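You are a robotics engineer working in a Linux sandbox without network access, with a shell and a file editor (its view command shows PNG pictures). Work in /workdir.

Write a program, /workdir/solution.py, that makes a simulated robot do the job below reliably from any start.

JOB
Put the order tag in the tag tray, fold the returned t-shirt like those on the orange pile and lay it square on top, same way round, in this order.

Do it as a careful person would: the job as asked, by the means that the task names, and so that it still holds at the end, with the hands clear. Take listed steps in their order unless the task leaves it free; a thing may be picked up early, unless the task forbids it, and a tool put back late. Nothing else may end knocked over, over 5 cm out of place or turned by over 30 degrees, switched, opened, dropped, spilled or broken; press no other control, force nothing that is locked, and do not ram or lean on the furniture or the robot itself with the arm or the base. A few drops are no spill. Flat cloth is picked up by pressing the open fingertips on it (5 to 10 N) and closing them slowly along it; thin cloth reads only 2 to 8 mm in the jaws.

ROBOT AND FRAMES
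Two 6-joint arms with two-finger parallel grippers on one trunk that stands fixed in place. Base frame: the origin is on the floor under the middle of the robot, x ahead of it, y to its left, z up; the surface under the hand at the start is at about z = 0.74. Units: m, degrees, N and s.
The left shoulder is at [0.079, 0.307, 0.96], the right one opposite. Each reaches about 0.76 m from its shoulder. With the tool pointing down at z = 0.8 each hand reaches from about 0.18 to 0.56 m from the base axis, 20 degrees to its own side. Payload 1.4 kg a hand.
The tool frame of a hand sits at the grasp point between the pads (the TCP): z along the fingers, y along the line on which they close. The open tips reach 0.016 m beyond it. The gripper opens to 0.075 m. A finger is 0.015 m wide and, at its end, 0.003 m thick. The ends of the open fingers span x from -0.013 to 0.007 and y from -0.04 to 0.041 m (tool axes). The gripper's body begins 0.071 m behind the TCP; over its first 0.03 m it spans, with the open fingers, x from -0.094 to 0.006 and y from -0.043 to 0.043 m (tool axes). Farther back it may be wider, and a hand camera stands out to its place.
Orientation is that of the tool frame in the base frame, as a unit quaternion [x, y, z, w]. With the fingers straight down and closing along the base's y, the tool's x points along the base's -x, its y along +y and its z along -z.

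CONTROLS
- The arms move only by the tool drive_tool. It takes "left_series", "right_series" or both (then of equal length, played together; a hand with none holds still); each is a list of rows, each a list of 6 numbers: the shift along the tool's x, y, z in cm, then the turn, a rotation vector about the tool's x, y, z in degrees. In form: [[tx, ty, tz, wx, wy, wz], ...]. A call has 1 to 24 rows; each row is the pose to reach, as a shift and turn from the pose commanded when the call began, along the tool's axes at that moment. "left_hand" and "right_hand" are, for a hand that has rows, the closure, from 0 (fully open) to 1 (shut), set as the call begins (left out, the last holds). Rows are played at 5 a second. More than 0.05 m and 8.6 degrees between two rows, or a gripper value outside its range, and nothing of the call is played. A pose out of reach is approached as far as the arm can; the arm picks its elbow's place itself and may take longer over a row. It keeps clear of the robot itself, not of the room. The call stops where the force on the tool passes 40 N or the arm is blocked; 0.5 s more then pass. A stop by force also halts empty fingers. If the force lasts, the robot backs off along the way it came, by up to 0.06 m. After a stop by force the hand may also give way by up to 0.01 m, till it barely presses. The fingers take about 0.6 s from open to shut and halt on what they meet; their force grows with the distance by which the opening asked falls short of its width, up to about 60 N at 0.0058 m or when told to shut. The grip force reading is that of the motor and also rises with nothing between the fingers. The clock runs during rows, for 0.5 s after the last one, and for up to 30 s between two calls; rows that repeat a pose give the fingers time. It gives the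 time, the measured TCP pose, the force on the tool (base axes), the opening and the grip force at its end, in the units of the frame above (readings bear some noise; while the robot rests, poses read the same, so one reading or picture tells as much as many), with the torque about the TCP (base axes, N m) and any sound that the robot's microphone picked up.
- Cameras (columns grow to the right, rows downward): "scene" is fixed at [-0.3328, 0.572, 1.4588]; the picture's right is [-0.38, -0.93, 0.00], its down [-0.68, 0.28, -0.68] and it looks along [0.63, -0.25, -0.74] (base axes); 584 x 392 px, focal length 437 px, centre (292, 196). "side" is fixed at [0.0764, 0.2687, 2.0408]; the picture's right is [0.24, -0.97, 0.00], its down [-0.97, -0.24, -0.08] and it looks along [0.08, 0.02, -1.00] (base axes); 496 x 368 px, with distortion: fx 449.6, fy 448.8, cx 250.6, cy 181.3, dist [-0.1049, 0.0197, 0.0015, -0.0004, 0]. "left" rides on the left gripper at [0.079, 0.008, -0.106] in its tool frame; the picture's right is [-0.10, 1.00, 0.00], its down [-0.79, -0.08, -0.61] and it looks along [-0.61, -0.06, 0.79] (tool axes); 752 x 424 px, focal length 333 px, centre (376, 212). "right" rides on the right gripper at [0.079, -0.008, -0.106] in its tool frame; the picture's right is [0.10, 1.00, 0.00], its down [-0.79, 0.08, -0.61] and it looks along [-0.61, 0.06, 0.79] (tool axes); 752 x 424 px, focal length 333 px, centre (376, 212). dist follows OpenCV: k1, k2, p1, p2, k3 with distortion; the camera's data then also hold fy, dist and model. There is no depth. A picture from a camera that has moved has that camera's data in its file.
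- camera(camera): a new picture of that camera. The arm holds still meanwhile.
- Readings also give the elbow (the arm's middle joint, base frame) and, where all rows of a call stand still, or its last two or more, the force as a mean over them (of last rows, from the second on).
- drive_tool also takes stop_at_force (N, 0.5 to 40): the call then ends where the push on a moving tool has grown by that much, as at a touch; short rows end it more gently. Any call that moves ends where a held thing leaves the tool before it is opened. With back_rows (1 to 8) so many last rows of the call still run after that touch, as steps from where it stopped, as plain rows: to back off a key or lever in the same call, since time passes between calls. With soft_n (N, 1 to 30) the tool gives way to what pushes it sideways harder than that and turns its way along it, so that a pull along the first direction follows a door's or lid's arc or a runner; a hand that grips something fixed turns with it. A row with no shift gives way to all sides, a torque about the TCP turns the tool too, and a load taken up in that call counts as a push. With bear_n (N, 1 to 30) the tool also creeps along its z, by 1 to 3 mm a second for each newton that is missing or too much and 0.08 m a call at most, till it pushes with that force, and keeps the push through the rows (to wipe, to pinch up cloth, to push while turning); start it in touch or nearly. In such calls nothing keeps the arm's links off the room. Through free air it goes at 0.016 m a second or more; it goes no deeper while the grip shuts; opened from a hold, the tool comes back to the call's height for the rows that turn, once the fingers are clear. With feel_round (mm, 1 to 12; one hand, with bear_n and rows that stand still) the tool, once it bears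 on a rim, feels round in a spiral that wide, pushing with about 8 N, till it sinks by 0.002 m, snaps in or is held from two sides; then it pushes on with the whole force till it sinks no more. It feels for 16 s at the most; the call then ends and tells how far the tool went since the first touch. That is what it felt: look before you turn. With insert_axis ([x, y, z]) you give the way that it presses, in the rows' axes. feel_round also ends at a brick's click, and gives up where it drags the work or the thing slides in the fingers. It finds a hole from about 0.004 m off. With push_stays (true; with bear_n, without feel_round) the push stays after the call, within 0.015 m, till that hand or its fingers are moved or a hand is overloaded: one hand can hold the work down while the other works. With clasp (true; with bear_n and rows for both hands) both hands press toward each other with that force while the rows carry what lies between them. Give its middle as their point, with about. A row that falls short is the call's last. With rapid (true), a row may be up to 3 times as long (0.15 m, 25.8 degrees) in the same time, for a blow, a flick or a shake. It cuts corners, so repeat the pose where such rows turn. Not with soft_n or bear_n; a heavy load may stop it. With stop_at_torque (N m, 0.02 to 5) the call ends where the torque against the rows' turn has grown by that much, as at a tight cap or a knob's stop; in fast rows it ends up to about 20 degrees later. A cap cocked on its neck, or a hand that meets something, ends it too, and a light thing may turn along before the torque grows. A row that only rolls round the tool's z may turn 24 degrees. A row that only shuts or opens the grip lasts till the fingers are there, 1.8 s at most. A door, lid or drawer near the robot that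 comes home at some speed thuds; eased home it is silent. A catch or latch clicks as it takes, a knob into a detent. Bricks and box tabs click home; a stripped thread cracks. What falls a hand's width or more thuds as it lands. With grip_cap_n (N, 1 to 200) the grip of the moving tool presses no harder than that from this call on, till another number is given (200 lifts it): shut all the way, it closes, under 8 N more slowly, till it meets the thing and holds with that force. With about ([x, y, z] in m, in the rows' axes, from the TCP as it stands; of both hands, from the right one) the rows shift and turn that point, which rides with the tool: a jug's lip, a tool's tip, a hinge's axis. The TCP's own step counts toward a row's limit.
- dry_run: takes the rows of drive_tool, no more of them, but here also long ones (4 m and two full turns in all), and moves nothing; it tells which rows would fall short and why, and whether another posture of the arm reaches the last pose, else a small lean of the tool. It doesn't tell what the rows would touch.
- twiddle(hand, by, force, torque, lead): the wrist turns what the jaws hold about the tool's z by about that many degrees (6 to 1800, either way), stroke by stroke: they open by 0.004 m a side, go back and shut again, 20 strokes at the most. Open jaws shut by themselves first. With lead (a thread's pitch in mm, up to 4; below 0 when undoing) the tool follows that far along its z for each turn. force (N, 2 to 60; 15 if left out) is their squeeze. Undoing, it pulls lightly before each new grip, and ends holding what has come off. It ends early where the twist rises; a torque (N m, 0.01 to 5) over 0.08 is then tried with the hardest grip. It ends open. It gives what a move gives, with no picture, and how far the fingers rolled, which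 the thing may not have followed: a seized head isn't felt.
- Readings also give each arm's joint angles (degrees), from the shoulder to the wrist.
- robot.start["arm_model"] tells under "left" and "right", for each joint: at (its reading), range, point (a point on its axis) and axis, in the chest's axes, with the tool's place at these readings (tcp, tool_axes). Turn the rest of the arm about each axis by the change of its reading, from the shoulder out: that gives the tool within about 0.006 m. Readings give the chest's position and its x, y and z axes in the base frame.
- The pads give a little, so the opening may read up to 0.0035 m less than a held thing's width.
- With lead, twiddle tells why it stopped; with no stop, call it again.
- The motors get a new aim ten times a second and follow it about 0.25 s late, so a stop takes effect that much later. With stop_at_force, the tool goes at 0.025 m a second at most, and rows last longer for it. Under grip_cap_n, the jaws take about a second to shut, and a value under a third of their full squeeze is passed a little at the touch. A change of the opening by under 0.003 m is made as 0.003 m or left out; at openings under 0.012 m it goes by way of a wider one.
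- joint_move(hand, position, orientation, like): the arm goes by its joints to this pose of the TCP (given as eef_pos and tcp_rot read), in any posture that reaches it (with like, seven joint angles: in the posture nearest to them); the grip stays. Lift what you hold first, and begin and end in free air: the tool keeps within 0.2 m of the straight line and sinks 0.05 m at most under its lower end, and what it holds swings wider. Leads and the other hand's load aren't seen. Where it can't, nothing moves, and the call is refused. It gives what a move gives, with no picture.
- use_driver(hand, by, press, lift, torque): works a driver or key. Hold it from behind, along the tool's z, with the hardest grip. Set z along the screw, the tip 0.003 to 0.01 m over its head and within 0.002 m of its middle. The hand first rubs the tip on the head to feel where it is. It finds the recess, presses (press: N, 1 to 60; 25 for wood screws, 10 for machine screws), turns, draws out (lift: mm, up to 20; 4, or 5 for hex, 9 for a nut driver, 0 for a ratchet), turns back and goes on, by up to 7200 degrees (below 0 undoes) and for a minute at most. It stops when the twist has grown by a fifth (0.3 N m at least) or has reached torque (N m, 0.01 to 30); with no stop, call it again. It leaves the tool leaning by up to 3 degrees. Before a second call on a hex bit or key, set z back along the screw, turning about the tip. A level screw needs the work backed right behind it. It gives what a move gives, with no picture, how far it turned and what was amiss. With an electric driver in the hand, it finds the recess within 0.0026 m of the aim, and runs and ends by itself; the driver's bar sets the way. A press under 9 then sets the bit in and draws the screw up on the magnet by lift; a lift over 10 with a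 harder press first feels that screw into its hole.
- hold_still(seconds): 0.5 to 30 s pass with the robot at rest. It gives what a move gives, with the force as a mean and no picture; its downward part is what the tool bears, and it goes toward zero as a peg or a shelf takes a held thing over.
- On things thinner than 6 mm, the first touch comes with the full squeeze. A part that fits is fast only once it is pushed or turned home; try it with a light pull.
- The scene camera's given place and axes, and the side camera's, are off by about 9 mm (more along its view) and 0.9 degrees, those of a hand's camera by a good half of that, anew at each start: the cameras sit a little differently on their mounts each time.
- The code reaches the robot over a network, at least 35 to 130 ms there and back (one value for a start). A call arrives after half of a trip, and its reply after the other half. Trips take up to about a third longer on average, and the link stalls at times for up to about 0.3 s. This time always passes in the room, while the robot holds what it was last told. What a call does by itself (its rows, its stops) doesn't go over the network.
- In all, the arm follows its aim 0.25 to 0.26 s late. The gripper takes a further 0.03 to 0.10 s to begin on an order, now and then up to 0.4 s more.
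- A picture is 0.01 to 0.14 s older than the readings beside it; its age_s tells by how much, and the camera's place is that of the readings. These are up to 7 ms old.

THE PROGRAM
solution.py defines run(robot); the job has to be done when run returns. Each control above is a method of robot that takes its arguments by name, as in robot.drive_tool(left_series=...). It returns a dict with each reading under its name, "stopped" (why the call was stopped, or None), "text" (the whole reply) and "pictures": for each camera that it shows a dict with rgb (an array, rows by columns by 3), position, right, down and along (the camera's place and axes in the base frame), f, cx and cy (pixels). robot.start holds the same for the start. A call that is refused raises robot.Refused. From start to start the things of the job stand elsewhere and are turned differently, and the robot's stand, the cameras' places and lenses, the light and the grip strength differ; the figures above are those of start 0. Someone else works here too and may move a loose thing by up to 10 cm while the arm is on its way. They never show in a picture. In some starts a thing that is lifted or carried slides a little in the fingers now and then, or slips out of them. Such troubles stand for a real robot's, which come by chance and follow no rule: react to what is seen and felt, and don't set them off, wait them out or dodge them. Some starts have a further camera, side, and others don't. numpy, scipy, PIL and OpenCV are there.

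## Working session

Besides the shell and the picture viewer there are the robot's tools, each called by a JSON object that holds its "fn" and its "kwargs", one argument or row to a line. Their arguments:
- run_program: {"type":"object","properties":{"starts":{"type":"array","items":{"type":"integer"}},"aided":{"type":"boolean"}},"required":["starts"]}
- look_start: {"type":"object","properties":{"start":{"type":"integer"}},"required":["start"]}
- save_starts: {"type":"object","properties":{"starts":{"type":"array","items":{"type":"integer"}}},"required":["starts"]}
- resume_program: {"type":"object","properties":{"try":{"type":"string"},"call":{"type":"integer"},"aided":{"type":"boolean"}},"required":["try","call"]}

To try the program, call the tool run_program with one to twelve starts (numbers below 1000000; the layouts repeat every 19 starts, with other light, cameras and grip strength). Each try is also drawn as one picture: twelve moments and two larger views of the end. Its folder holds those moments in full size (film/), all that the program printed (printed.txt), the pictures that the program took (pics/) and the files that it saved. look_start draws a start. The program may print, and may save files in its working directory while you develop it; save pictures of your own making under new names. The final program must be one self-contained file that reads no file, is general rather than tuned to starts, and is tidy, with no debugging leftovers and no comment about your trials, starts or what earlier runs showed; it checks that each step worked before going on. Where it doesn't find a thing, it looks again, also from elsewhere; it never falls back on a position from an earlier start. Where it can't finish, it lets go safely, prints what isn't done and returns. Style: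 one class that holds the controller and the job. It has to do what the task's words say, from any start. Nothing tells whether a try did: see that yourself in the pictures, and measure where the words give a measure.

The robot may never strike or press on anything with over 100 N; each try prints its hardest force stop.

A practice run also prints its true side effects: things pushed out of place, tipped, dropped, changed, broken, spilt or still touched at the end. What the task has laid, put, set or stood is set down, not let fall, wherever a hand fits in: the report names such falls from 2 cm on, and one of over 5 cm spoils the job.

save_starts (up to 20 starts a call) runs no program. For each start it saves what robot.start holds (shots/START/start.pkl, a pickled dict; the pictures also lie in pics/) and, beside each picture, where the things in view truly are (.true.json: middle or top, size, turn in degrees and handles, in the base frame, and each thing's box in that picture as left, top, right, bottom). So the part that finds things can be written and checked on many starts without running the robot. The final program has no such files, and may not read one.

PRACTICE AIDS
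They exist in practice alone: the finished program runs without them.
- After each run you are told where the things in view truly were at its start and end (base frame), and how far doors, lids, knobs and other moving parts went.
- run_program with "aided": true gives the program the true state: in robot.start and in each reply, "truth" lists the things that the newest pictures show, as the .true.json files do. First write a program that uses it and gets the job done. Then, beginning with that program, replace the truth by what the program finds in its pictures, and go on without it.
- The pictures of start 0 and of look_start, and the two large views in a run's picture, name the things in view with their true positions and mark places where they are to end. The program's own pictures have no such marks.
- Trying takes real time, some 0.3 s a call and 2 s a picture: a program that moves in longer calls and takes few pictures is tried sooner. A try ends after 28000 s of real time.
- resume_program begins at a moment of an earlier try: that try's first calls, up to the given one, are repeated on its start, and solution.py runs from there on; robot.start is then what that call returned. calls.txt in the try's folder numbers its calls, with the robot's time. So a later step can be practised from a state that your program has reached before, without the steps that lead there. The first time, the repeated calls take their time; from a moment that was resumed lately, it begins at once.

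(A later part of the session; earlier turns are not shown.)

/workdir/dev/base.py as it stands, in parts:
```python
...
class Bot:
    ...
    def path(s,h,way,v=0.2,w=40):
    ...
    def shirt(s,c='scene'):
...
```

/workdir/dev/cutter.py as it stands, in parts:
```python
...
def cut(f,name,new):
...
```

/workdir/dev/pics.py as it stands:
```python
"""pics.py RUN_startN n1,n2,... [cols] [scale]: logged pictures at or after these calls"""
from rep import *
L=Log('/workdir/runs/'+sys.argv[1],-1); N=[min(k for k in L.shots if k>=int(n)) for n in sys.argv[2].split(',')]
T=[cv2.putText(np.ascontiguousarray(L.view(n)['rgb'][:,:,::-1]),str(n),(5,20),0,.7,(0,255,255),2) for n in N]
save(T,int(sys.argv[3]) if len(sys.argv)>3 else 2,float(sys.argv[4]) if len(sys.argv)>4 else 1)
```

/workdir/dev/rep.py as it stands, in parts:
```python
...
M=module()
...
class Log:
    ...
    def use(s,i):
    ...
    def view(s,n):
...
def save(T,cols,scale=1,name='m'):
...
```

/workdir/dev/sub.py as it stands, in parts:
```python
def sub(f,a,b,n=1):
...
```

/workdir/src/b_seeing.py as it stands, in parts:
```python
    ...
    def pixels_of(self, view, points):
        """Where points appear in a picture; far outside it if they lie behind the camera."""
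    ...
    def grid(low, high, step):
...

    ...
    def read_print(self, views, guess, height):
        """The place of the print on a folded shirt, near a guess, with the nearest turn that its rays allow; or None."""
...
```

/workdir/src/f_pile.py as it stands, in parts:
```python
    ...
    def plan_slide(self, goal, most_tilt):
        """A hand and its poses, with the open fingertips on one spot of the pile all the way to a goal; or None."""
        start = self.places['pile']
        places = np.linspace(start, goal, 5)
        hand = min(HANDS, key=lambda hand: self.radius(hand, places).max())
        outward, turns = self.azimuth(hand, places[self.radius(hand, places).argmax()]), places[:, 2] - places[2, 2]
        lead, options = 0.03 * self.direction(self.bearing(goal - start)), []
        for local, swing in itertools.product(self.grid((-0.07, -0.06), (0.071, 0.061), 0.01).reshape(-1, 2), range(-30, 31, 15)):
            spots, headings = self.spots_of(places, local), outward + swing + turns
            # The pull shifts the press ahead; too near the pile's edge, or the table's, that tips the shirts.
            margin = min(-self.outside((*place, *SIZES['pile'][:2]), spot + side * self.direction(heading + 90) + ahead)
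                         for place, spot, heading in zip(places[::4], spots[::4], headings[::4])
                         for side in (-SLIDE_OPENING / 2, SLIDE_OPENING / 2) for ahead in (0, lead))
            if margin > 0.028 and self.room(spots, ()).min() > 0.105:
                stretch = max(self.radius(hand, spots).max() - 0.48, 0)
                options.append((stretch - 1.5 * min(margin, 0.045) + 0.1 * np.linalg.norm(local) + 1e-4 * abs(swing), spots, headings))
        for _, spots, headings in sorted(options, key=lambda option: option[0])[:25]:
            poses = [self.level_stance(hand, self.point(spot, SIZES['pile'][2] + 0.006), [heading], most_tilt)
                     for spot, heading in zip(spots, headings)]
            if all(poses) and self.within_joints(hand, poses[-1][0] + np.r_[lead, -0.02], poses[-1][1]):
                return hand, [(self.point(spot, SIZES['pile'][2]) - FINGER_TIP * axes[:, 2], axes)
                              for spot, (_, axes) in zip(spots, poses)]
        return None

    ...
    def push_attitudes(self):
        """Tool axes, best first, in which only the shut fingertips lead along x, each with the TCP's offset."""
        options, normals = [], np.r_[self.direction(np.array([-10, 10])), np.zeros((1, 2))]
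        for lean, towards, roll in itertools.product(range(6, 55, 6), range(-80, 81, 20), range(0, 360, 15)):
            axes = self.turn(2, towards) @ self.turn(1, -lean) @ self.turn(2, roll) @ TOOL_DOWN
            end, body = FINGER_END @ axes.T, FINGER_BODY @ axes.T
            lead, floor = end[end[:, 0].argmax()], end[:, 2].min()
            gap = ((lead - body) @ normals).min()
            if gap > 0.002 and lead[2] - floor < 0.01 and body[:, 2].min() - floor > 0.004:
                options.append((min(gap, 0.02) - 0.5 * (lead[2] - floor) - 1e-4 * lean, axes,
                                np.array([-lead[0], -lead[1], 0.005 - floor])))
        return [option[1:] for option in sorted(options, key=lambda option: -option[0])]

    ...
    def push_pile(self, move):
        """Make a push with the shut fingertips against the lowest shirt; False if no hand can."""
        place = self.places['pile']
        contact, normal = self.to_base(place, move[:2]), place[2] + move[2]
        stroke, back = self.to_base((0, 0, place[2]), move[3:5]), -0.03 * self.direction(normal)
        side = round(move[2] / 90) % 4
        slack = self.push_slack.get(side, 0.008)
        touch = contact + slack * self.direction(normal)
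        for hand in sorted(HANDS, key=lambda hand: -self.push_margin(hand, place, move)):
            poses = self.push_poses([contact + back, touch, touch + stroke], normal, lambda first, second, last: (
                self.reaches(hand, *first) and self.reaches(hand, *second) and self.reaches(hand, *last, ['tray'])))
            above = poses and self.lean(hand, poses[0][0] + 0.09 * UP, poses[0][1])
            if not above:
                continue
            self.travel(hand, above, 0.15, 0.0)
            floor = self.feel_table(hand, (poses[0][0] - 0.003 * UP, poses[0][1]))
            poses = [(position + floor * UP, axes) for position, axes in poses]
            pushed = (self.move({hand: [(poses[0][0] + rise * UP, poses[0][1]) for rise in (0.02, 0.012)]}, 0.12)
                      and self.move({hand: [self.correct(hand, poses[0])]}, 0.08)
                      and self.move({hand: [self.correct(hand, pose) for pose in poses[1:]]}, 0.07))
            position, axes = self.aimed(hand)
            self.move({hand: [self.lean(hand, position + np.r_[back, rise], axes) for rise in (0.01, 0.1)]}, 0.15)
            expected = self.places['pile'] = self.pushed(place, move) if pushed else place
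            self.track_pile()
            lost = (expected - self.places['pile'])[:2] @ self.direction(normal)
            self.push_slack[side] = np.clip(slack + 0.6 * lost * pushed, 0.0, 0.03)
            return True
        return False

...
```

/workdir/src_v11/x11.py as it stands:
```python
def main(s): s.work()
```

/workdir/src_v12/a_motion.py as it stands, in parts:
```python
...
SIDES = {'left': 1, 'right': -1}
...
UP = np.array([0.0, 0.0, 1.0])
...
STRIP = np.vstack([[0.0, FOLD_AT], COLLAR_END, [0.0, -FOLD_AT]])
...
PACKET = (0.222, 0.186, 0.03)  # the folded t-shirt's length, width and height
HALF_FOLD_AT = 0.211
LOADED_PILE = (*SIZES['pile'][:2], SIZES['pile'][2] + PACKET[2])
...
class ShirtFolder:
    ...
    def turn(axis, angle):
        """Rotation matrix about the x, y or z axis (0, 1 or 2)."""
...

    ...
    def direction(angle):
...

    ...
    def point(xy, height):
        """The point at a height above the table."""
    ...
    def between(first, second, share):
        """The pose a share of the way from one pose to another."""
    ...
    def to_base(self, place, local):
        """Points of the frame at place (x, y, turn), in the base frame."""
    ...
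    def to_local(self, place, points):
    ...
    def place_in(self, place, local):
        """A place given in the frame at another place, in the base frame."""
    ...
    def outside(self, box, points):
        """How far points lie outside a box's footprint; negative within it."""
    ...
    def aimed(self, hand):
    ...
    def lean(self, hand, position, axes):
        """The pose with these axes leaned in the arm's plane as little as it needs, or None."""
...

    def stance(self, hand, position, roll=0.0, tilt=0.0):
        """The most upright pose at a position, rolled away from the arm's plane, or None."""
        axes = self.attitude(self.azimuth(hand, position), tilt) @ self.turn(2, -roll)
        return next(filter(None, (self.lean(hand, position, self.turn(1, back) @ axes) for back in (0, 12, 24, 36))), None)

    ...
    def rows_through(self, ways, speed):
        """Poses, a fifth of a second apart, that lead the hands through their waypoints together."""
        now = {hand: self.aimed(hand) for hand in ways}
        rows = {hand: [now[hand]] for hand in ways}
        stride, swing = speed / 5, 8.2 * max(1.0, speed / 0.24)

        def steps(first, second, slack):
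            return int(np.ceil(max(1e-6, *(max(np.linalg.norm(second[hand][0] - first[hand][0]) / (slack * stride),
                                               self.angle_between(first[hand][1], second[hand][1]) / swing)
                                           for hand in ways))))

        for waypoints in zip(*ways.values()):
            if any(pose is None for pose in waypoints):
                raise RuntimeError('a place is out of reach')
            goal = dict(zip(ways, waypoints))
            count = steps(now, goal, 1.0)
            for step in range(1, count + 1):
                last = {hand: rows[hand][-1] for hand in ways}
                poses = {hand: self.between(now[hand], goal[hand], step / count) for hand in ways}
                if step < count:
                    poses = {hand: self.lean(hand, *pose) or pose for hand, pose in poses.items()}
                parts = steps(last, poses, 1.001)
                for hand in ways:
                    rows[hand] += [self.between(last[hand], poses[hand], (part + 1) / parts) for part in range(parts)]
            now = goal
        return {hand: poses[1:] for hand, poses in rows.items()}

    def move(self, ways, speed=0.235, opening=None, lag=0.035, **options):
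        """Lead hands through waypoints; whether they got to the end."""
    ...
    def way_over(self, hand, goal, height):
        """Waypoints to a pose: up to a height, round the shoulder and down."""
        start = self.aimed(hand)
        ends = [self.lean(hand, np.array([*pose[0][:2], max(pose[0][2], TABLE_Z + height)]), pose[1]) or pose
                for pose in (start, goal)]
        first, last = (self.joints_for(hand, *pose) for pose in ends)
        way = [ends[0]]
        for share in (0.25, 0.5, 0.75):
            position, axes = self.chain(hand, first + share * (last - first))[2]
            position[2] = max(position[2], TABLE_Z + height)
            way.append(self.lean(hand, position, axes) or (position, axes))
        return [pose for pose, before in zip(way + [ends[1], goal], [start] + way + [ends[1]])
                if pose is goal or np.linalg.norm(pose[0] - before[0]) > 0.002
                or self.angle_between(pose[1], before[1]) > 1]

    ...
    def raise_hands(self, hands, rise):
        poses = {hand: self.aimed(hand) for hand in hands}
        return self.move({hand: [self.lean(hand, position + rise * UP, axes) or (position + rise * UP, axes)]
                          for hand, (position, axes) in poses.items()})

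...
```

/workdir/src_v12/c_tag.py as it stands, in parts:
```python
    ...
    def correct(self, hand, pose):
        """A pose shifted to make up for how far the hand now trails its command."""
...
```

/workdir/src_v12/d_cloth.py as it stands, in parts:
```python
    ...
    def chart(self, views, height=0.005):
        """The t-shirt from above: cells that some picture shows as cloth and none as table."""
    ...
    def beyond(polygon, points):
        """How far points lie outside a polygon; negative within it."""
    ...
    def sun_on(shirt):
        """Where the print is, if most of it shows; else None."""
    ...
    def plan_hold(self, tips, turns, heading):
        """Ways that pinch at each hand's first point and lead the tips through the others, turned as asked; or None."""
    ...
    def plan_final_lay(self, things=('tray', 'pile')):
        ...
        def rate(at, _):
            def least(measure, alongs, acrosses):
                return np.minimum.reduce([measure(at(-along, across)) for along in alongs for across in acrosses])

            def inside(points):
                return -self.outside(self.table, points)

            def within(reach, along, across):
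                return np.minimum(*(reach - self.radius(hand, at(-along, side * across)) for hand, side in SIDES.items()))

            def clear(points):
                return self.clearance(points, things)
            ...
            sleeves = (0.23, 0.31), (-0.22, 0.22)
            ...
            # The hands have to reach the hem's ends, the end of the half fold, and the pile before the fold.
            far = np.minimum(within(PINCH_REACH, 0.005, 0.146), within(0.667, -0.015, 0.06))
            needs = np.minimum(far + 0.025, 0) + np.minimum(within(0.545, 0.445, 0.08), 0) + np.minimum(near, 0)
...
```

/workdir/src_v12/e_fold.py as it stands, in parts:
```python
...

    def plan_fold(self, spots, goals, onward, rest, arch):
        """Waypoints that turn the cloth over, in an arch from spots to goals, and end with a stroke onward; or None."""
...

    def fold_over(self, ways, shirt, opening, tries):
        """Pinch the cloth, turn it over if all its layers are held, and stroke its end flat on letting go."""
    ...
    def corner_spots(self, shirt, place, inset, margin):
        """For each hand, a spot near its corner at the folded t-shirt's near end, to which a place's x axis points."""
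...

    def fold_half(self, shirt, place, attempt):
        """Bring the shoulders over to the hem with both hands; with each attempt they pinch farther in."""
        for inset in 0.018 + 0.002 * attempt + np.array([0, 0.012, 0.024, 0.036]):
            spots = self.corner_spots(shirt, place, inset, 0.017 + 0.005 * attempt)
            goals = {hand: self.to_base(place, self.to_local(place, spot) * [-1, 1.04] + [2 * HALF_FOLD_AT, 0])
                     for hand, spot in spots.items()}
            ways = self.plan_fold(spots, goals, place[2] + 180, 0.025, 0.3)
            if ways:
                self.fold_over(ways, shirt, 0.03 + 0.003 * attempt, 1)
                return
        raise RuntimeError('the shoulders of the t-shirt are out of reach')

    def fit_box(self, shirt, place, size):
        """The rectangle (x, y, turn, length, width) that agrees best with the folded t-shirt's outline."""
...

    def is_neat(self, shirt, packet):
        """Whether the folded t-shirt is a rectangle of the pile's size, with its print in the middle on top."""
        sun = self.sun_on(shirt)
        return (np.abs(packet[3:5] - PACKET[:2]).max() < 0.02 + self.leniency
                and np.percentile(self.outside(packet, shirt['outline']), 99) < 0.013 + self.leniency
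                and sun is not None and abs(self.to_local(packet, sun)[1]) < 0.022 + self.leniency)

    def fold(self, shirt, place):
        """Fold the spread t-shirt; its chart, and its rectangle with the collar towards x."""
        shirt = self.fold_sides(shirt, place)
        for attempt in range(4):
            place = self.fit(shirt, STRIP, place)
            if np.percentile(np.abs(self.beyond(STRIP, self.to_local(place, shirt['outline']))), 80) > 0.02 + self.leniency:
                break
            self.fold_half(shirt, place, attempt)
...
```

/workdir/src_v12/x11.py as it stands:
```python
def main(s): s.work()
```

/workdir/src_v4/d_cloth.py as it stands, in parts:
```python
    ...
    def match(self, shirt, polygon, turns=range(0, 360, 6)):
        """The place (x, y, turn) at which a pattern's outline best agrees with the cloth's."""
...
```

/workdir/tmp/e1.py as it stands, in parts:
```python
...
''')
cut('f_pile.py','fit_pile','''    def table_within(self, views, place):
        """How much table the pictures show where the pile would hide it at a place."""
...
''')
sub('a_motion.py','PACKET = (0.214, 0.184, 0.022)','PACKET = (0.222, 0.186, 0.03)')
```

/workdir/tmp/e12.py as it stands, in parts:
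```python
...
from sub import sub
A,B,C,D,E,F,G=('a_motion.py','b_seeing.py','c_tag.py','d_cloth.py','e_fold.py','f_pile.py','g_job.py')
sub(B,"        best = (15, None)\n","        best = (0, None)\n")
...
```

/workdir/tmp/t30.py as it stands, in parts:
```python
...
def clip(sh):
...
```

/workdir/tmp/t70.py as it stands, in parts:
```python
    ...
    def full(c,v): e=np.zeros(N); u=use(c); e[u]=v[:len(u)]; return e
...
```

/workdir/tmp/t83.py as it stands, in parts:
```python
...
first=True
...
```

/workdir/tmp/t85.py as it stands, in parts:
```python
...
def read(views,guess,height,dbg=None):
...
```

```bash
cd /workdir/dev && python - <<'E'
from sub import sub
from cutter import cut
# helper
sub('a_motion.py','''    def stance(self, hand, position, roll=0.0, tilt=0.0):''','''    def leaned(self, hand, position, axes):
        """The pose leaned as it needs, or as it is if leaning does not help."""
        return self.lean(hand, position, axes) or (position, axes)

    def stance(self, hand, position, roll=0.0, tilt=0.0):''')
sub('a_motion.py','''{hand: self.lean(hand, *pose) or pose for hand, pose in poses.items()}''','''{hand: self.leaned(hand, *pose) for hand, pose in poses.items()}''')
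sub('a_motion.py','''            way.append(self.lean(hand, position, axes) or (position, axes))''','''            way.append(self.leaned(hand, position, axes))''')
sub('a_motion.py','''        return self.move({hand: [self.lean(hand, position + rise * UP, axes) or (position + rise * UP, axes)]
                          for hand, (position, axes) in poses.items()})''','''        return self.move({hand: [self.leaned(hand, position + rise * UP, axes)] for hand, (position, axes) in poses.items()})''')
sub('f_pile.py','''            poses = [(position + floor * UP, axes) for position, axes in poses]
            pushed = (self.move({hand: [(poses[0][0] + rise * UP, poses[0][1]) for rise in (0.02, 0.012)]}, 0.12)
                      and self.move({hand: [self.correct(hand, poses[0])]}, 0.08)
                      and self.move({hand: [self.correct(hand, pose) for pose in poses[1:]]}, 0.07))
            position, axes = self.aimed(hand)
            self.move({hand: [self.lean(hand, position + np.r_[back, rise], axes) for rise in (0.01, 0.1)]}, 0.15)
            expected = self.places['pile'] = self.pushed(place, move) if pushed else place
''','''            first, second, last = ((position + floor * UP, axes) for position, axes in poses)
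            pushed = self.move({hand: [(first[0] + 0.015 * UP, first[1]), self.between(first, second, 0.5), second, last]}, 0.07)
            position, axes = self.aimed(hand)
            share = np.clip((position - second[0])[:2] @ stroke / (stroke @ stroke), 0, 1)
            expected = self.places['pile'] = place + share * (self.pushed(place, move) - place)
            self.move({hand: [(position + np.r_[back, 0.01], axes), self.leaned(hand, position + np.r_[back, 0.1], axes)]}, 0.15)
''')
sub('f_pile.py','0.005 - floor','0.007 - floor')
sub('f_pile.py','poses[-1][0] + np.r_[lead, -0.02]','poses[-1][0] + np.r_[1.8 * lead, -0.02]')
E
grep -n "self.lean(" ../src/[a-h]_*.py | cut -c1-190; cat ../tmp/t30.py; cat ../tmp/t83.py
```

```text
../src/a_motion.py:261:        return self.lean(hand, position, axes) or (position, axes)
../src/a_motion.py:266:        return next(filter(None, (self.lean(hand, position, self.turn(1, back) @ axes) for back in (0, 12, 24, 36))), None)
../src/a_motion.py:369:        ends = [self.lean(hand, np.array([*pose[0][:2], max(pose[0][2], TABLE_Z + height)]), pose[1]) or pose
../src/a_motion.py:394:            ways = {hand: [pose, self.lean(hand, pose[0] + self.chance.uniform((-0.06, -0.06, 0.01), 0.06), pose[1])]
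../src/c_tag.py:57:            self.travel(hand, self.lean(hand, position + 0.06 * UP, axes), 0.1, FULL_OPENING, 0.235)
../src/c_tag.py:79:            pose = self.lean(hand, self.point(tray[:2] + shift * inward, 0.026), axes)
../src/c_tag.py:93:            above = self.lean(hand, self.point(position, 0.075), axes)
../src/c_tag.py:104:        self.move({hand: [self.lean(hand, self.point(position, 0.1), axes)]}, 0.15)
../src/d_cloth.py:195:                pose = pose and self.lean(hand, tip - FINGER_TIP * pose[1][:, 2], pose[1])
../src/d_cloth.py:218:        return self.lean(hand, pose[0] + np.r_[shift, 0], pose[1]) or pose
../src/d_cloth.py:249:        if not self.hover({hand: self.lean(hand, position + 0.05 * UP, axes) for hand, (position, axes) in poses.items()}, opening):
../src/d_cloth.py:288:            self.move({hand: [self.lean(hand, position - 0.03 * attempt * axes[:, 2], axes) or (position, axes)]
../src/d_cloth.py:346:            ways = {hand: [(position, axes), self.lean(hand, position + 0.04 * UP, axes),
../src/f_pile.py:255:            above = poses and self.lean(hand, poses[0][0] + 0.09 * UP, poses[0][1])
../src/f_pile.py:349:                self.travel(hand, self.lean(hand, pose[0] + 0.04 * UP, pose[1]), 0.17, 0.05)
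import sys; sys.path.insert(0,'/workdir/tmp')
from t8 import *
def clip(sh):
    m=sh['mask']&(b.outside(b.table,sh['grid'])<0.002); o=max(b.outlines(m),key=len); g=sh['grid']
    return dict(sh,mask=m,points=g[m],outline=g[o[:,1],o[:,0]],area=m.sum()*M.CELL**2)
def chain(end,turns=(0,)):
    p=np.r_[b.to_base(end,(0.03,0)),end[2]+180]; sh=clip(synth(b.to_base(p,M.SHIRT))); out=[]
    way=-b.direction(end[2]); P=[b.pair(end[:2]+a*way,end[2],0.29,h) for a,h in b.descent(0.42,0.42)]+[b.pair(end[:2]-0.025*way,end[2],0.29,0.02)]
    out.append('lay '+''.join('x' if not all(q.values()) else 'g' if b.arms_gap(q)<0.02 else '.' for q in P))
    def fo(ways,*a):
        out.append(''.join(f"{h[0]}{tl(w[0])}@{b.to_local(p,w[0][0]+0.015*w[0][1][:,2])[0]:.2f} " for h,w in ways.items())); return True
    b.fold_over=fo
    for side in (1,-1):
        fl=b.flaps(sh,p,side,.012); k=len(out); b.fold_flaps(sh,fl,p[2]-90*side,True); len(out)>k or out.append('NONE')
        if out[-1].count('@')<2:
            out.pop()
            for f in fl: b.fold_flaps(sh,[f],p[2]-90*side,True) or out.append('NONE')
        out.append('|')
    st=synth(b.to_base(p,M.STRIP))
    try: b.fold_half(st,p,.018)
    except RuntimeError: out.append('NOHALF')
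    pk=np.r_[b.to_base(p,(0.103,0)),end[2],.215,.186]; ps=synth(b.to_base(pk,np.array([(1,1),(1,-1),(-1,-1),(-1,1)])*[.1075,.093])); keep=b.places['pile']
    for d in turns:
        b.places['pile']=b.place_in(b.place_in(pk,(-.1075,0,d)),(-.1145-.035-.09*abs(np.sin(np.radians(d))),0,0)); w=b.plan_carry(ps,pk)
        out.append(f"c{d}:{w and [tl(x[-1]) for x in w.values()]} {-b.outside(b.table,b.places['pile']):.2f}")
    b.places['pile']=keep
    return 'area %.3f '%sh['area']+' '.join(out)
if __name__=='__main__':
    n=int(sys.argv[1]); setup(n); s=1 if n in(1,6) else -1; b.places['tray']=np.array([.3,-s*.9,0]); b.places['pile']=np.array([.1,-s*.8,0])
    for e in eval(sys.argv[2]):
        t=time.time(); e=np.array(e,float)*[1,s,s]; print(n,e,chain(e,(0,s*15)),round(time.time()-t),flush=True)
import sys,re; sys.path.insert(0,'/workdir/dev')
from rep import *
first=True
for d in sorted(glob.glob('/workdir/runs/0[34][1-7]_start*')):
    if not os.path.exists(d+'/trace.txt') or 'PACKET' not in open(d+'/trace.txt').read(): continue
    try: L=Log(d,-1)
    except Exception as e: continue
    b=L.b
    for l in open(d+'/trace.txt'):
        m=re.match(r'\[(\d+)\] \S+ PACKET (\w+) \[(.*?)\] out (\S+) sun (.*)',l)
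        if not m: continue
        n=int(m[1]); pk=np.array(m[3].split(),float)
        if pk[3]>.27: continue
        x=[x for k,t,x in L.data if t=='shirt' and k<=n][-1]; t=x['truth']
        if first: print(t); first=False
        if not t: continue
        loc=b.to_local(pk,x['outline']); Lc=lambda p:np.round(1000*b.to_local(pk,p)).astype(int)
        C=Lc(t['corners']); O=Lc(t['own_corners']); N=Lc(t['neck']); A=np.vstack([C,O,N])
        print(d[-11:],n,m[2][0],'box',np.round(pk[3:]*1000),'vis x',np.round(1000*np.percentile(loc[:,0],[0,100])),'y',np.round(1000*np.percentile(loc[:,1],[0,100])),'true x',A[:,0].min(),A[:,0].max(),'y',A[:,1].min(),A[:,1].max(),'neck',N,'hem',O[:2,0],'size',t.get('size'),'top',round(t['top_z']-.74,3))
```

```bash
cd /workdir/dev && python - <<'E'
from sub import sub
from cutter import cut
sub('d_cloth.py','''[self.lean(hand, position - 0.03 * attempt * axes[:, 2], axes) or (position, axes)]''','''[self.leaned(hand, position - 0.03 * attempt * axes[:, 2], axes)]''')
sub('d_cloth.py','within(0.667, -0.015, 0.06)','within(0.667, -0.035, 0.08)')
sub('a_motion.py','HALF_FOLD_AT = 0.211','HALF_FOLD_AT = 0.2')
cut('e_fold.py','plan_fold','''
    def plan_fold(self, spots, goals, onward, rest, arch, splay=0.0):
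        """Waypoints that turn the cloth over, in an arch from spots to goals, and end with a stroke onward; or None."""
        shares, lifts = np.array([0, 0.04, 0.2, 0.4, 0.6, 0.8, 1]), arch * np.array([0, 0.22, 0.66, 1, 1, 0.6, 0])
        for angle in (45, 20, 0):
            tips = {}
            for hand, spot in spots.items():
                run, low = goals[hand] - spot, rest + angle / 6000
                tips[hand] = [self.point(spot + share * run, lift * np.linalg.norm(run) + share * low)
                              for share, lift in zip(shares, lifts)]
                tips[hand].append(self.point(goals[hand] + 0.03 * self.direction(onward + SIDES[hand] * splay), low))
            turns = [self.turn(2, onward) @ self.turn(1, share * angle) @ self.turn(2, -onward) for share in (*shares, 1)]
            ways = self.plan_hold(tips, turns, onward + 90)
            if ways:
                return ways
        return None
''')
cut('e_fold.py','fold_half','''
    def fold_half(self, shirt, place, attempt):
        """Bring the shoulders over to the hem, taut between both hands; with each attempt they pinch farther in."""
        for ease in (0, 0.006, 0.012, 0.024, 0.036):
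            spots = self.corner_spots(shirt, place, 0.018 + 0.002 * attempt + ease, 0.017 + 0.005 * attempt)
            span = 2 * HALF_FOLD_AT + min(ease, 0.012)
            goals = {hand: self.to_base(place, self.to_local(place, spot) * [-1, 1.09] + [span, 0]) for hand, spot in spots.items()}
            ways = self.plan_fold(spots, goals, place[2] + 180, 0.025, 0.3, 15)
            if ways:
                self.fold_over(ways, shirt, 0.03 + 0.003 * attempt, 1)
                return
        raise RuntimeError('the shoulders of the t-shirt are out of reach')
''')
E
cd .. && ./mk.sh src/x11.py; cat > tmp/t91.py <<'E'
import sys,re; sys.path.insert(0,'/workdir/dev')
from rep import *
T=[]
for d in sorted(glob.glob('/workdir/runs/037_start*')+glob.glob('/workdir/runs/041_start*')):
    if not os.path.exists(d+'/trace.txt') or 'PACKET' not in open(d+'/trace.txt').read(): continue
    L=Log(d,-1); b=L.b
    for i,(n,tag,x) in enumerate(L.states):
        if tag!='packet': continue
        l=[l for l in open(d+'/trace.txt') if l.startswith(f'[{n}]') and 'PACKET' in l][0]
        m=re.match(r'\[(\d+)\] \S+ PACKET (\w+) \[(.*?)\] out',l); pk=np.array(m[3].split(),float)
        if pk[3]>.27: continue
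        L.use(i); x=[x for k,t,x in L.data if t=='shirt' and k<=n][-1]; V=[L.view(k) for k in x['views']]
        sh=b.chart(V,0.012); pk=b.fit_box(sh,pk,M.PACKET); loc=b.to_local(pk,sh['outline']); out=b.outside(pk,sh['outline'])
        collar=(loc[:,0]>0)&(np.abs(loc[:,1])<0.075); sun=b.sun_on(sh); s2=b.read_print([v for v in V if v['tool'] is not None],b.place_in(pk,M.PILE_SUN),0.02)
        t=x['truth']; C=np.round(1000*b.to_local(pk,t['corners'])).astype(int).tolist() if t else None
        print(len(T),d[-11:],n,m[2][0],'box',np.round(pk[3:]*1000),'collar',round(1000*out[collar].max()),'rest',np.round(1000*np.percentile(out[~collar],[97,99,100])),'sun',None if sun is None else np.round(1000*b.to_local(pk,sun)),'read',None if s2 is None else np.round(np.r_[1000*b.to_local(pk,s2),s2[2]-pk[2]]),C,flush=True)
        v=[v for v in V if v['tool'] is not None][1]; g=b.grid((-.16,-.14),(.16,.14),.001)[::-1,::-1]
        px=b.pixels_of(v,np.dstack([b.to_base(pk,g),np.full(g.shape[:2],.755)])).astype('f4'); im=cv2.remap(v['rgb'][:,:,::-1].copy(),px,None,cv2.INTER_LINEAR)
        P=lambda p:(int(140-1000*p[1]),int(160-1000*p[0]))
        for p in loc: cv2.circle(im,P(p),0,(255,0,0))
        cv2.rectangle(im,P(pk[3:5]/2),P(-pk[3:5]/2),(255,255,255)); cv2.putText(im,f'{len(T)} {d[-2:]} {m[2][0]}',(2,14),0,.5,(0,0,0),2); T.append(im)
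save(T,6)
E
cd dev && OMP_NUM_THREADS=1 python ../tmp/t91.py
```

```text
0 037_start59 565 T box [197. 182.] collar 5 rest [4. 5. 7.] sun [-44.  -9.] read [-52. -13.  -9.] [[-94, 99], [-93, -89], [105, -58], [98, 98]]
1 037_start60 433 T box [215. 184.] collar 12 rest [4. 4. 5.] sun [-33. -12.] read [-34. -13.  -9.] [[-97, 95], [-100, -78], [117, -60], [104, 73]]
2 037_start64 635 F box [227. 208.] collar 11 rest [ 7.  8. 10.] sun None read None [[-84, -77], [109, -91], [107, 118], [-88, 103]]
3 037_start66 499 T box [202. 180.] collar 9 rest [4. 5. 5.] sun [-22.  -7.] read [-27.  -7.   9.] [[-94, -87], [83, -87], [72, 90], [-105, 86]]
4 037_start68 497 T box [214. 179.] collar 9 rest [2. 3. 3.] sun [-41.  10.] read [-43.  17.   5.] [[-98, 98], [-94, -73], [106, -67], [97, 105]]
5 037_start70 458 T box [209. 203.] collar 10 rest [2. 3. 3.] sun [-43.  -6.] read [-42.  -4.  -0.] [[-93, 93], [-106, -105], [100, -99], [86, 73]]
6 037_start75 791 T box [192. 191.] collar 12 rest [3. 3. 3.] sun [-33. -20.] read [-28. -12.  10.] [[-93, 97], [-91, -88], [96, -83], [89, 108]]
7 041_start77 455 F box [206. 201.] collar 17 rest [ 9. 10. 11.] sun [-50.  -9.] read [-50.  -5.   6.] [[-98, 84], [-88, -110], [98, -93], [104, 79]]
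8 041_start78 426 T box [215. 185.] collar 15 rest [5. 6. 7.] sun [-35.  -1.] read [-39.  -2.   4.] [[-102, -92], [84, -95], [98, 77], [-98, 78]]
9 041_start79 430 F box [214. 192.] collar 17 rest [3. 3. 3.] sun [-25.  -1.] read [-24.  -6. -14.] [[-96, 95], [-102, -86], [100, -71], [99, 73]]
10 041_start80 322 F box [225. 199.] collar 11 rest [13. 16. 19.] sun [-25.  28.] read [-25.  26.   2.] [[-114, 92], [-64, -117], [94, -62], [115, 82]]
11 041_start80 712 F box [189. 205.] collar 10 rest [ 9. 11. 12.] sun None read [-36.  -8.  16.] [[-89, 112], [-99, -100], [98, -63], [87, 94]]
12 041_start81 397 F box [218. 175.] collar 25 rest [7. 7. 9.] sun [-21. -11.] read [-21. -11.  -2.] [[-100, 77], [-106, -94], [87, -92], [121, 48]]
13 041_start81 672 F box [207. 178.] collar 6 rest [3. 4. 4.] sun None read [-34.  15.  -1.] [[-102, 81], [-82, -90], [73, -98], [83, 76]]
14 041_start81 697 T box [212. 179.] collar 10 rest [4. 5. 5.] sun [-49.  14.] read [-50.  19.  17.] [[-101, 73], [-98, -88], [70, -103], [86, 79]]
15 041_start83 466 F box [201. 194.] collar 15 rest [3. 4. 5.] sun [-45.   0.] read [-46.  -2.   0.] [[-103, -97], [86, -89], [94, 82], [-97, 100]]
16 041_start83 491 T box [203. 193.] collar 13 rest [5. 6. 7.] sun [-51.   3.] read [-52.   2.  -0.] [[-101, -95], [82, -93], [90, 84], [-93, 99]]
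17 041_start83 753 F box [145. 263.] collar 28 rest [21. 22. 22.] sun [-18. -44.] read None [[158, -148], [313, -3], [229, 90], [91, 4]]
18 041_start89 473 T box [206. 176.] collar 9 rest [ 7. 10. 10.] sun [-41.  -1.] read [-41.  -3.   0.] [[-96, 86], [-100, -88], [96, -85], [99, 61]]
19 041_start91 345 F box [208. 203.] collar 18 rest [16. 20. 21.] sun [-35. -17.] read [-36. -13.   2.] [[-95, -90], [114, -93], [111, 64], [-87, 81]]
20 041_start94 430 T box [213. 190.] collar 10 rest [ 7. 10. 14.] sun [-34. -18.] read [-35. -15.  -7.] [[-98, 99], [-108, -85], [95, -72], [75, 100]]
```

View /workdir/tmp/m.png

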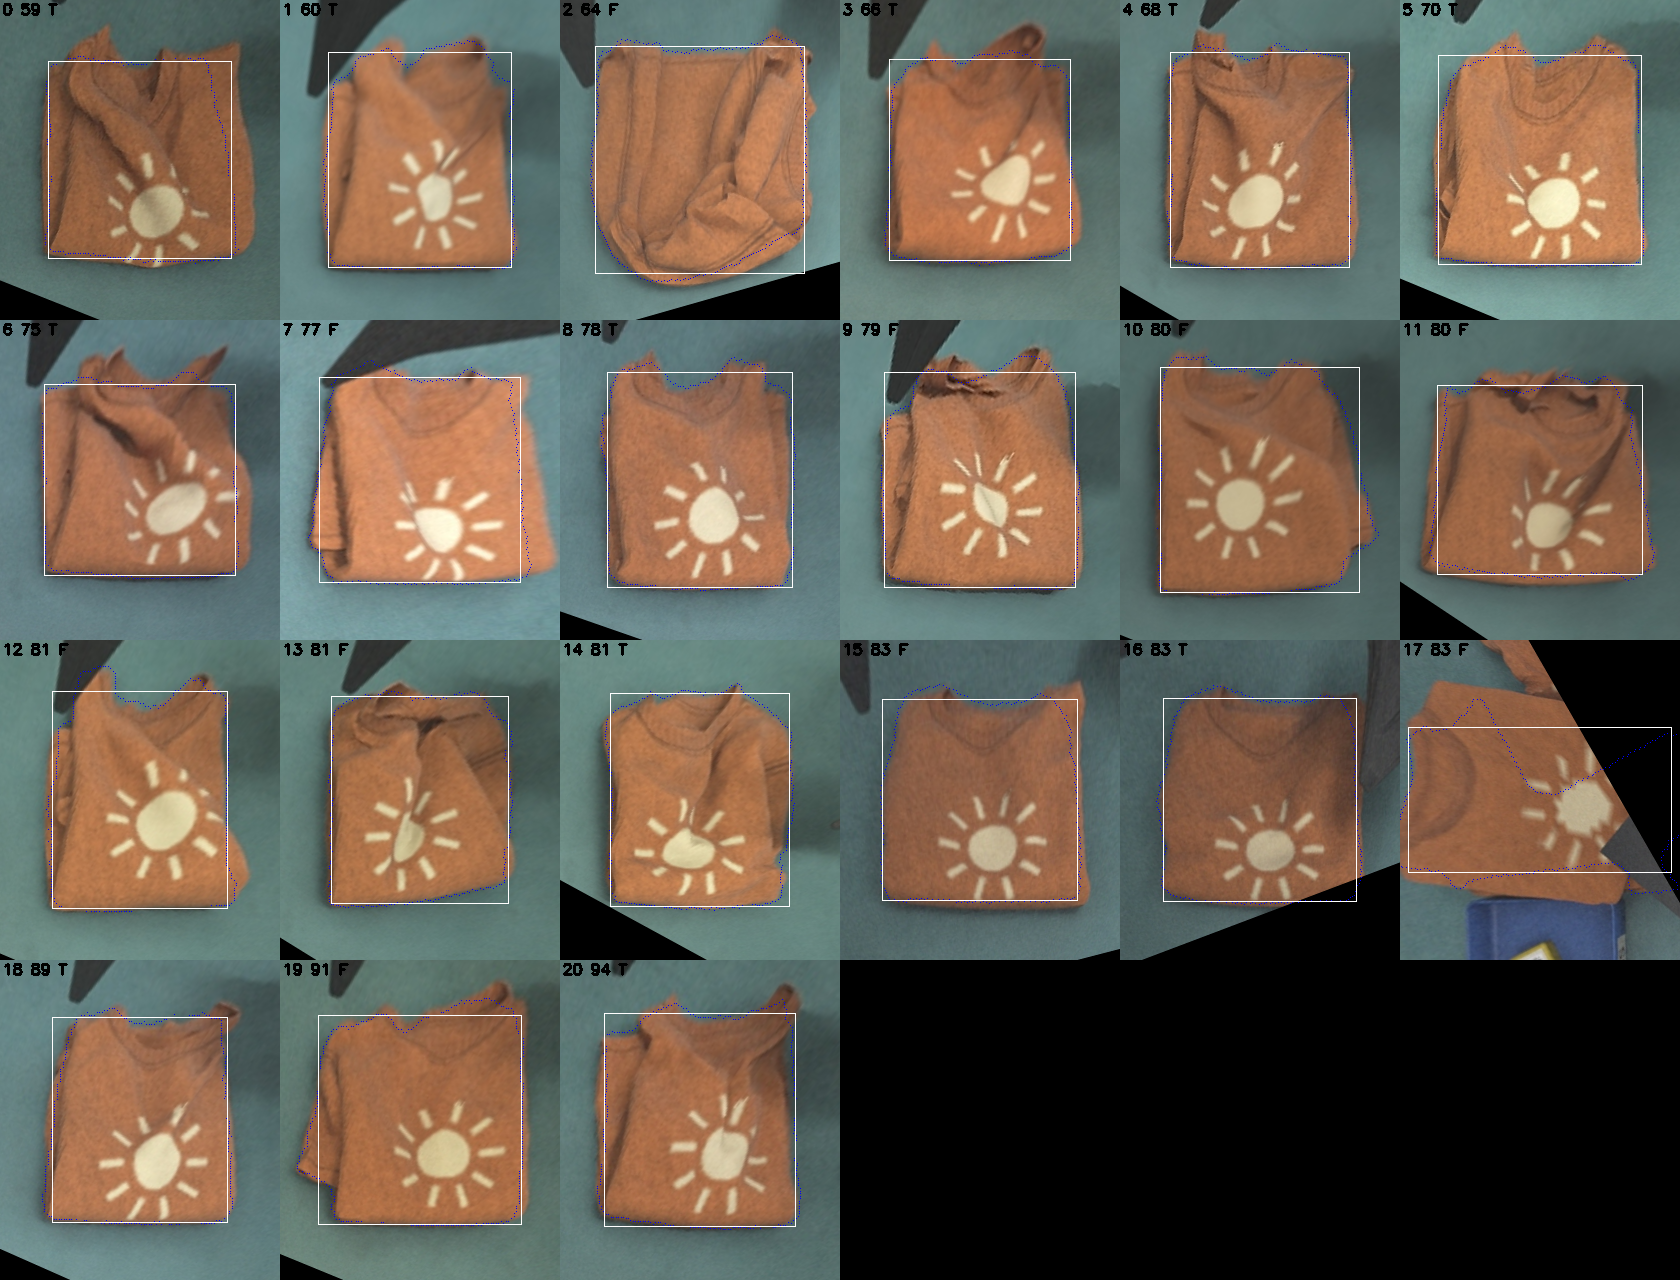

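```bash
cd /workdir/dev && python - <<'E'
from sub import sub
from cutter import cut
sub('e_fold.py','* [-1, 1.09]','* [-1, 1.13]')
cut('e_fold.py','is_neat','''
    def is_neat(self, shirt, packet):
        """Whether the folded t-shirt is a rectangle of the pile's size, with its print in the middle on top."""
        sun, (along, across) = self.sun_on(shirt), self.to_local(packet, shirt['outline']).T
        # The collar's two points stand out of any rectangle.
        excess = self.outside(packet, shirt['outline']) - 0.009 * ((along > 0) & (np.abs(across) < 0.08))
        return (np.abs(packet[3:5] - PACKET[:2]).max() < 0.02 + self.leniency
                and np.percentile(excess, 99) < 0.012 + self.leniency
                and sun is not None and abs(self.to_local(packet, sun)[1]) < 0.022 + self.leniency)
''')
sub('e_fold.py','''            if np.percentile(np.abs(self.beyond(STRIP, self.to_local(place, shirt['outline']))), 80) > 0.02 + self.leniency:
                break''','''            misfit = np.percentile(np.abs(self.beyond(STRIP, self.to_local(place, shirt['outline']))), 80)
            if misfit > 0.02 + self.leniency or shirt['area'] < 0.05:
                break''')
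E
cd .. && ./mk.sh src/x11.py; ./dev/tr.sh 041_start85 260 | head -40; cd dev; python calls.py 041_start85 55 80 | cut -c1-260
```

```text
[0] STEP survey
[49] STEP put_tag_in_tray
[123] FAILED RuntimeError('the tag is not in the tray')
[123] SETDOWN {'left': False, 'right': False}
[125] STEP put_tag_in_tray
[209] FAILED RuntimeError('the tag is not in the tray')
[209] SETDOWN {'left': False, 'right': False}
[211] STEP put_tag_in_tray
[291] FAILED RuntimeError('the tag is not in the tray')
[291] SETDOWN {'left': False, 'right': False}
[293] STEP put_tag_in_tray
[369] FAILED RuntimeError('the tag is not in the tray')
[369] SETDOWN {'left': False, 'right': False}
[371] STEP put_tag_in_tray
[443] FAILED RuntimeError('the tag is not in the tray')
[443] SETDOWN {'left': False, 'right': False}
[445] STEP put_pile_back
[445] STEP put_tray_back
[445] STEP rest
[447] end
55 cam left
56 t=81.3 rid=1 les=5 lnd=1.0 | l cmd [0.252 0.333 1.001] d [-1 0 0] j [ -7 -7 106 82 90 -15] w 0.0 f [2 1 1] 
57 cam left
58 t=83.9 les=9 lnd=0.0 | l cmd [0.376 0.305 0.821] d [-2 -0 1] j [ 6 24 113 44 90 -61] w 0.0745 f [0 0 1] 
59 cam left
60 t=85.0 les=2 | l cmd [0.376 0.307 0.796] d [-1 -1 1] j [ 6 28 115 39 90 -61] w 0.0745 f [-1 -0 1] 
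61 t=86.2 les=3 | l cmd [0.377 0.307 0.76 ] d [-2 1 9] j [ 6 32 116 34 90 -61] w 0.0738 f [-4 -7 28] 
62 t=90.4 g_n=25 les=1 lnd=1.0 | l cmd [0.377 0.307 0.76 ] d [3 1 1] j [ 6 33 116 31 90 -62] w 0.0 f [-1 0 1] 
63 t=91.6 les=1 lnd=0.0 | l cmd [0.377 0.307 0.76 ] d [-0 1 0] j [ 6 33 117 31 90 -62] w 0.0751 f [-0 -0 -0] 
64 t=94.6 rid=1 les=12 lnd=1.0 | l cmd [0.422 0.191 1.001] d [ 0 1 -0] j [14 28 65 80 89 18] w 0.0184 f [ 1 -1 -0] 
65 cam left
66 t=96.3 rid=1 les=5 lnd=1.0 | l cmd [0.436 0.319 1.001] d [-0 1 1] j [ -1 30 62 84 90 -18] w 0.0007 f [-2 -0 -2] 
67 cam left
68 t=98.1 rid=1 les=5 lnd=1.0 | l cmd [0.255 0.268 1.001] d [-1 1 0] j [ 5 -6 106 82 90 17] w 0.0007 f [ 1 -0 2] 
69 cam left
70 t=99.8 rid=1 les=5 lnd=1.0 | l cmd [0.252 0.335 1.001] d [-0 -0 -0] j [ -7 -6 106 82 90 -15] w 0.0007 f [-1 -2 -1] 
71 cam left
72 t=102.4 les=9 lnd=0.0 | l cmd [0.418 0.341 0.821] d [-1 -0 1] j [ -1 33 99 49 90 -56] w 0.0748 f [-0 0 0] 
73 cam left
74 t=105.5 rid=1 les=11 lnd=1.0 | l cmd [0.423 0.191 1.001] d [-0 -0 -1] j [14 28 64 81 89 18] w 0.0187 f [-1 1 -1] 
75 cam left
76 t=107.2 rid=1 les=5 lnd=1.0 | l cmd [0.437 0.319 1.001] d [ 1 -0 -1] j [ -1 30 61 84 90 -17] w 0.0 f [-3 0 -2] 
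77 cam left
78 t=109.0 rid=1 les=5 lnd=1.0 | l cmd [0.291 0.284 1.001] d [-1 1 -0] j [ 0 2 99 81 90 17] w 0.0 f [ 1 1 -0] 
79 cam left
80 t=110.7 rid=1 les=5 lnd=1.0 | l cmd [0.281 0.362 1.001] d [-0 -0 -0] j [-13 1 99 81 90 -15] w 0.0 f [-1 -0 -2] 
```

```bash
cd /workdir/dev && python - <<'E'
from rep import *
import re
for d in sorted(glob.glob('/workdir/runs/037_start*')+glob.glob('/workdir/runs/041_start*')):
    T=open(d+'/trace.txt').read().split('\n'); o=[]
    for i,l in enumerate(T):
        if 'STRIP' in l or 'PACKET' in l:
            a=[x for x in T[:i] if 'shirt area' in x][-1].split('area')[1].split()[0]
            o.append(('S' if 'STRIP' in l else 'P'+l.split('PACKET')[1].split()[0][0])+a)
    print(d[-11:],o)
E
```

```text
037_start57 []
037_start58 []
037_start59 ['S0.077', 'PF0.077', 'PF0.076', 'PF0.077', 'PF0.076', 'PT0.036']
037_start60 ['S0.075', 'PT0.039']
037_start61 []
037_start62 []
037_start63 []
037_start64 ['S0.08', 'PF0.046']
037_start66 ['S0.074', 'PT0.037']
037_start68 ['S0.075', 'PT0.039']
037_start70 ['S0.08', 'PT0.042']
037_start75 ['S0.082', 'PF0.082', 'PF0.081', 'PF0.081', 'PF0.081', 'PF0.082', 'S0.078', 'PT0.038']
041_start76 []
041_start77 ['S0.081', 'PF0.042']
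041_start78 ['S0.074', 'PT0.04']
041_start79 ['S0.077', 'PF0.041']
041_start80 ['S0.073', 'PF0.044', 'S0.086', 'PF0.081', 'PF0.08', 'PF0.079', 'PF0.039']
041_start81 ['S0.076', 'PF0.039', 'S0.073', 'PF0.07', 'PF0.07', 'PF0.036', 'PT0.038']
041_start82 []
041_start83 ['S0.077', 'PF0.039', 'PT0.04', 'PF0.036']
041_start85 []
041_start89 ['S0.076', 'PF0.072', 'PT0.036']
041_start91 ['S0.076', 'PF0.043']
041_start94 ['S0.078', 'PT0.039']
```

```bash
cd /workdir && sed -i "s/shirt\['area'\] < 0.05:/shirt['area'] < 0.055:/" src/e_fold.py; for s in 041_start77 041_start78 041_start79 041_start80 041_start81 041_start83 041_start89 041_start91 041_start94; do echo == $s; awk '/STRIP/{f=1} f&&/pinch|EMPTY|PACKET|SHORT|STOP/{print} /PACKET True|FAILED/{f=0}' runs/$s/trace.txt | cut -c1-150; done
```

```text
== 041_start77
[437] t=656/2321 pinch left [ 0.28  -0.191] shift [ 4. -4.] miss [-0.  4. 11.] tilt 28 w 0.002
[437] t=656/2321 pinch right [ 0.339 -0.329] shift [-3. -5.] miss [3. 6. 5.] tilt 20 w 0.002
[455] t=682/2384 PACKET False [ 0.59  -0.127 23.233  0.206  0.2  ] out 0.012 sun None
== 041_start78
[409] t=623/2141 pinch left [0.278 0.084] shift [-1.  5.] miss [ 3. -6.  2.] tilt 36 w 0.002
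[409] t=623/2141 pinch right [ 0.271 -0.054] shift [-1. -4.] miss [5. 4. 7.] tilt 36 w 0.002
[426] t=652/2242 PACKET True [ 0.599  0.009 -3.427  0.216  0.185] out 0.009 sun [-4.20e-02  5.00e-03  6.81e+00]
== 041_start79
[408] t=630/2293 pinch left [0.315 0.063] shift [ 0. -1.] miss [ 4. -2.  6.] tilt 28 w 0.003
[408] t=630/2293 pinch right [ 0.329 -0.074] shift [ 1. -1.] miss [5. 4. 6.] tilt 36 w 0.003
[430] t=658/2394 PACKET False [ 0.65  -0.006  1.206  0.214  0.192] out 0.017 sun None
== 041_start80
[305] t=458/1582 pinch left [0.265 0.041] shift [-1.  1.] miss [ 4. -6.  1.] tilt 12 w 0.002
[305] t=458/1582 pinch right [ 0.278 -0.092] shift [ 0. -7.] miss [1. 4. 5.] tilt 36 w 0.002
[322] t=486/1682 PACKET False [ 0.618 -0.018 -1.322  0.224  0.199] out 0.013 sun [-0.029  0.023  1.594]
[620] t=939/3149 EMPTY ['left']
[622] t=941/3158 pinch left [0.271 0.052] shift [0. 4.] miss [ 3.  3. 29.] tilt 36 w 0.038
[622] t=941/3158 pinch right [ 0.283 -0.092] shift [-1. -7.] miss [3. 4. 6.] tilt 36 w 0.003
[637] t=957/3184 PACKET False [ 0.494 -0.007  6.949  0.376  0.202] out 0.043 sun None
[645] t=975/3224 EMPTY ['left']
[647] t=977/3231 pinch left [0.278 0.042] shift [-1.  5.] miss [ 1.  2. 27.] tilt 36 w 0.041
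[647] t=977/3231 pinch right [ 0.285 -0.082] shift [-2. -9.] miss [3. 5. 6.] tilt 36 w 0.004
[662] t=993/3250 PACKET False [ 4.930e-01 -6.000e-03  6.868e+00  3.680e-01  2.020e-01] out 0.051 sun None
[670] t=1007/3276 EMPTY ['left']
[672] t=1009/3284 pinch left [0.275 0.035] shift [4. 7.] miss [-2.  1. 28.] tilt 36 w 0.044
[672] t=1009/3284 pinch right [ 0.286 -0.068] shift [-2. -6.] miss [3. 4. 4.] tilt 12 w 0.002
[687] t=1026/3303 PACKET False [ 4.880e-01 -6.000e-03  7.856e+00  3.740e-01  1.970e-01] out 0.045 sun None
[695] t=1045/3353 pinch left [0.274 0.029] shift [8. 8.] miss [ 5. -8.  4.] tilt 36 w 0.002
[695] t=1045/3353 pinch right [ 0.287 -0.065] shift [-1. -4.] miss [1. 5. 4.] tilt 12 w 0.003
[712] t=1068/3401 PACKET False [6.0100e-01 6.0000e-03 1.1768e+01 1.8900e-01 2.0600e-01] out 0.009 sun [-4.9000e-02 -3.0000e-03  1.7141e+01]
== 041_start81
[380] t=568/2158 pinch left [0.266 0.058] shift [0. 3.] miss [ 0. -5.  4.] tilt 20 w 0.002
[380] t=568/2158 pinch right [ 0.276 -0.075] shift [-0.  0.] miss [4. 2. 8.] tilt 28 w 0.002
[397] t=591/2237 PACKET False [ 0.613 -0.001 -0.314  0.217  0.175] out 0.023 sun [-0.025 -0.023 -2.123]
[605] t=910/3304 EMPTY ['left']
[607] t=912/3312 pinch left [0.276 0.022] shift [-0.  2.] miss [-0.  2. 27.] tilt 28 w 0.038
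[607] t=912/3312 pinch right [ 0.304 -0.125] shift [-0.  1.] miss [5. 3. 7.] tilt 36 w 0.003
[622] t=932/3341 PACKET False [ 0.481 -0.02   7.394  0.414  0.164] out 0.013 sun None
[630] t=950/3383 EMPTY ['left']
[632] t=952/3392 pinch left [0.273 0.015] shift [-2.  4.] miss [ 0.  2. 27.] tilt 36 w 0.04
[632] t=952/3392 pinch right [ 0.314 -0.117] shift [-0. -7.] miss [3. 3. 9.] tilt 36 w 0.004
[647] t=968/3410 PACKET False [ 0.48  -0.021  7.814  0.414  0.166] out 0.012 sun None
[655] t=983/3449 pinch left [0.274 0.009] shift [-1.  6.] miss [ 6. -4.  6.] tilt 36 w 0.002
[655] t=983/3449 pinch right [ 0.308 -0.112] shift [-1. -5.] miss [4. 3. 8.] tilt 36 w 0.003
[672] t=1006/3507 PACKET False [ 6.030e-01 -3.000e-03  9.381e+00  2.070e-01  1.780e-01] out 0.004 sun None
[680] t=1018/3552 pinch left [0.509 0.045] shift [-3.  2.] miss [ 6.  2. 10.] tilt 36 w 0.008
[680] t=1018/3552 pinch right [ 0.543 -0.068] shift [-5. -4.] miss [ 1. -0. 14.] tilt 28 w 0.004
[697] t=1043/3623 PACKET True [ 0.545 -0.014  6.568  0.212  0.179] out 0.005 sun None
== 041_start83
[449] t=676/2128 pinch left [0.357 0.356] shift [-8.  1.] miss [-1. -5.  3.] tilt 20 w 0.003
[449] t=676/2128 pinch right [0.294 0.219] shift [ 3. -1.] miss [4. 2. 3.] tilt 36 w 0.002
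[466] t=699/2198 PACKET False [  0.608   0.159 -24.211   0.201   0.194] out 0.013 sun [-0.052 -0.014  1.693]
[474] t=712/2247 pinch left [0.563 0.262] shift [-5.  5.] miss [ 3. -3.  4.] tilt 20 w 0.007
[474] t=712/2247 pinch right [0.499 0.12 ] shift [-1.  3.] miss [ 1. -0.  8.] tilt 36 w 0.004
[491] t=733/2305 PACKET True [  0.547   0.185 -29.792   0.203   0.192] out 0.01 sun [-5.200e-02 -1.000e-03 -1.487e+00]
== 041_start89
[431] t=663/2321 EMPTY ['right']
[433] t=665/2332 pinch left [0.276 0.087] shift [0. 2.] miss [ 3. -4.  6.] tilt 36 w 0.002
[433] t=665/2332 pinch right [ 0.266 -0.059] shift [-1. -6.] miss [ 0. -2. 27.] tilt 28 w 0.038
[448] t=683/2359 PACKET False [ 0.46   0.012 -1.387  0.393  0.173] out 0.03 sun None
[456] t=698/2398 pinch left [0.288 0.082] shift [-2.  4.] miss [ 2. -5.  7.] tilt 36 w 0.002
[456] t=698/2398 pinch right [ 0.268 -0.052] shift [-1. -9.] miss [5. 4. 7.] tilt 36 w 0.002
[473] t=721/2474 PACKET True [0.587 0.012 0.661 0.206 0.176] out 0.007 sun [-0.042 -0.012 -0.729]
== 041_start91
[328] t=454/1476 pinch left [0.281 0.087] shift [ 2. -3.] miss [ 2. -6.  2.] tilt 36 w 0.003
[328] t=454/1476 pinch right [ 0.281 -0.065] shift [ 1. -1.] miss [4. 6. 2.] tilt 28 w 0.003
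[345] t=476/1564 PACKET False [0.595 0.02  0.655 0.208 0.203] out 0.019 sun [-0.042 -0.016  3.75 ]
== 041_start94
[413] t=638/2191 pinch left [0.327 0.052] shift [2. 2.] miss [ 3. -6.  2.] tilt 36 w 0.002
[413] t=638/2191 pinch right [ 0.329 -0.084] shift [-5.  3.] miss [4. 2. 8.] tilt 28 w 0.002
[430] t=661/2261 PACKET True [0.637 0.009 1.887 0.205 0.192] out 0.008 sun [-0.027 -0.006 -3.132]
```

```bash
cd /workdir/dev && python pics.py 041_start85 57,59,69,71,73,79 3 0.7
```

```text
(no output)
```

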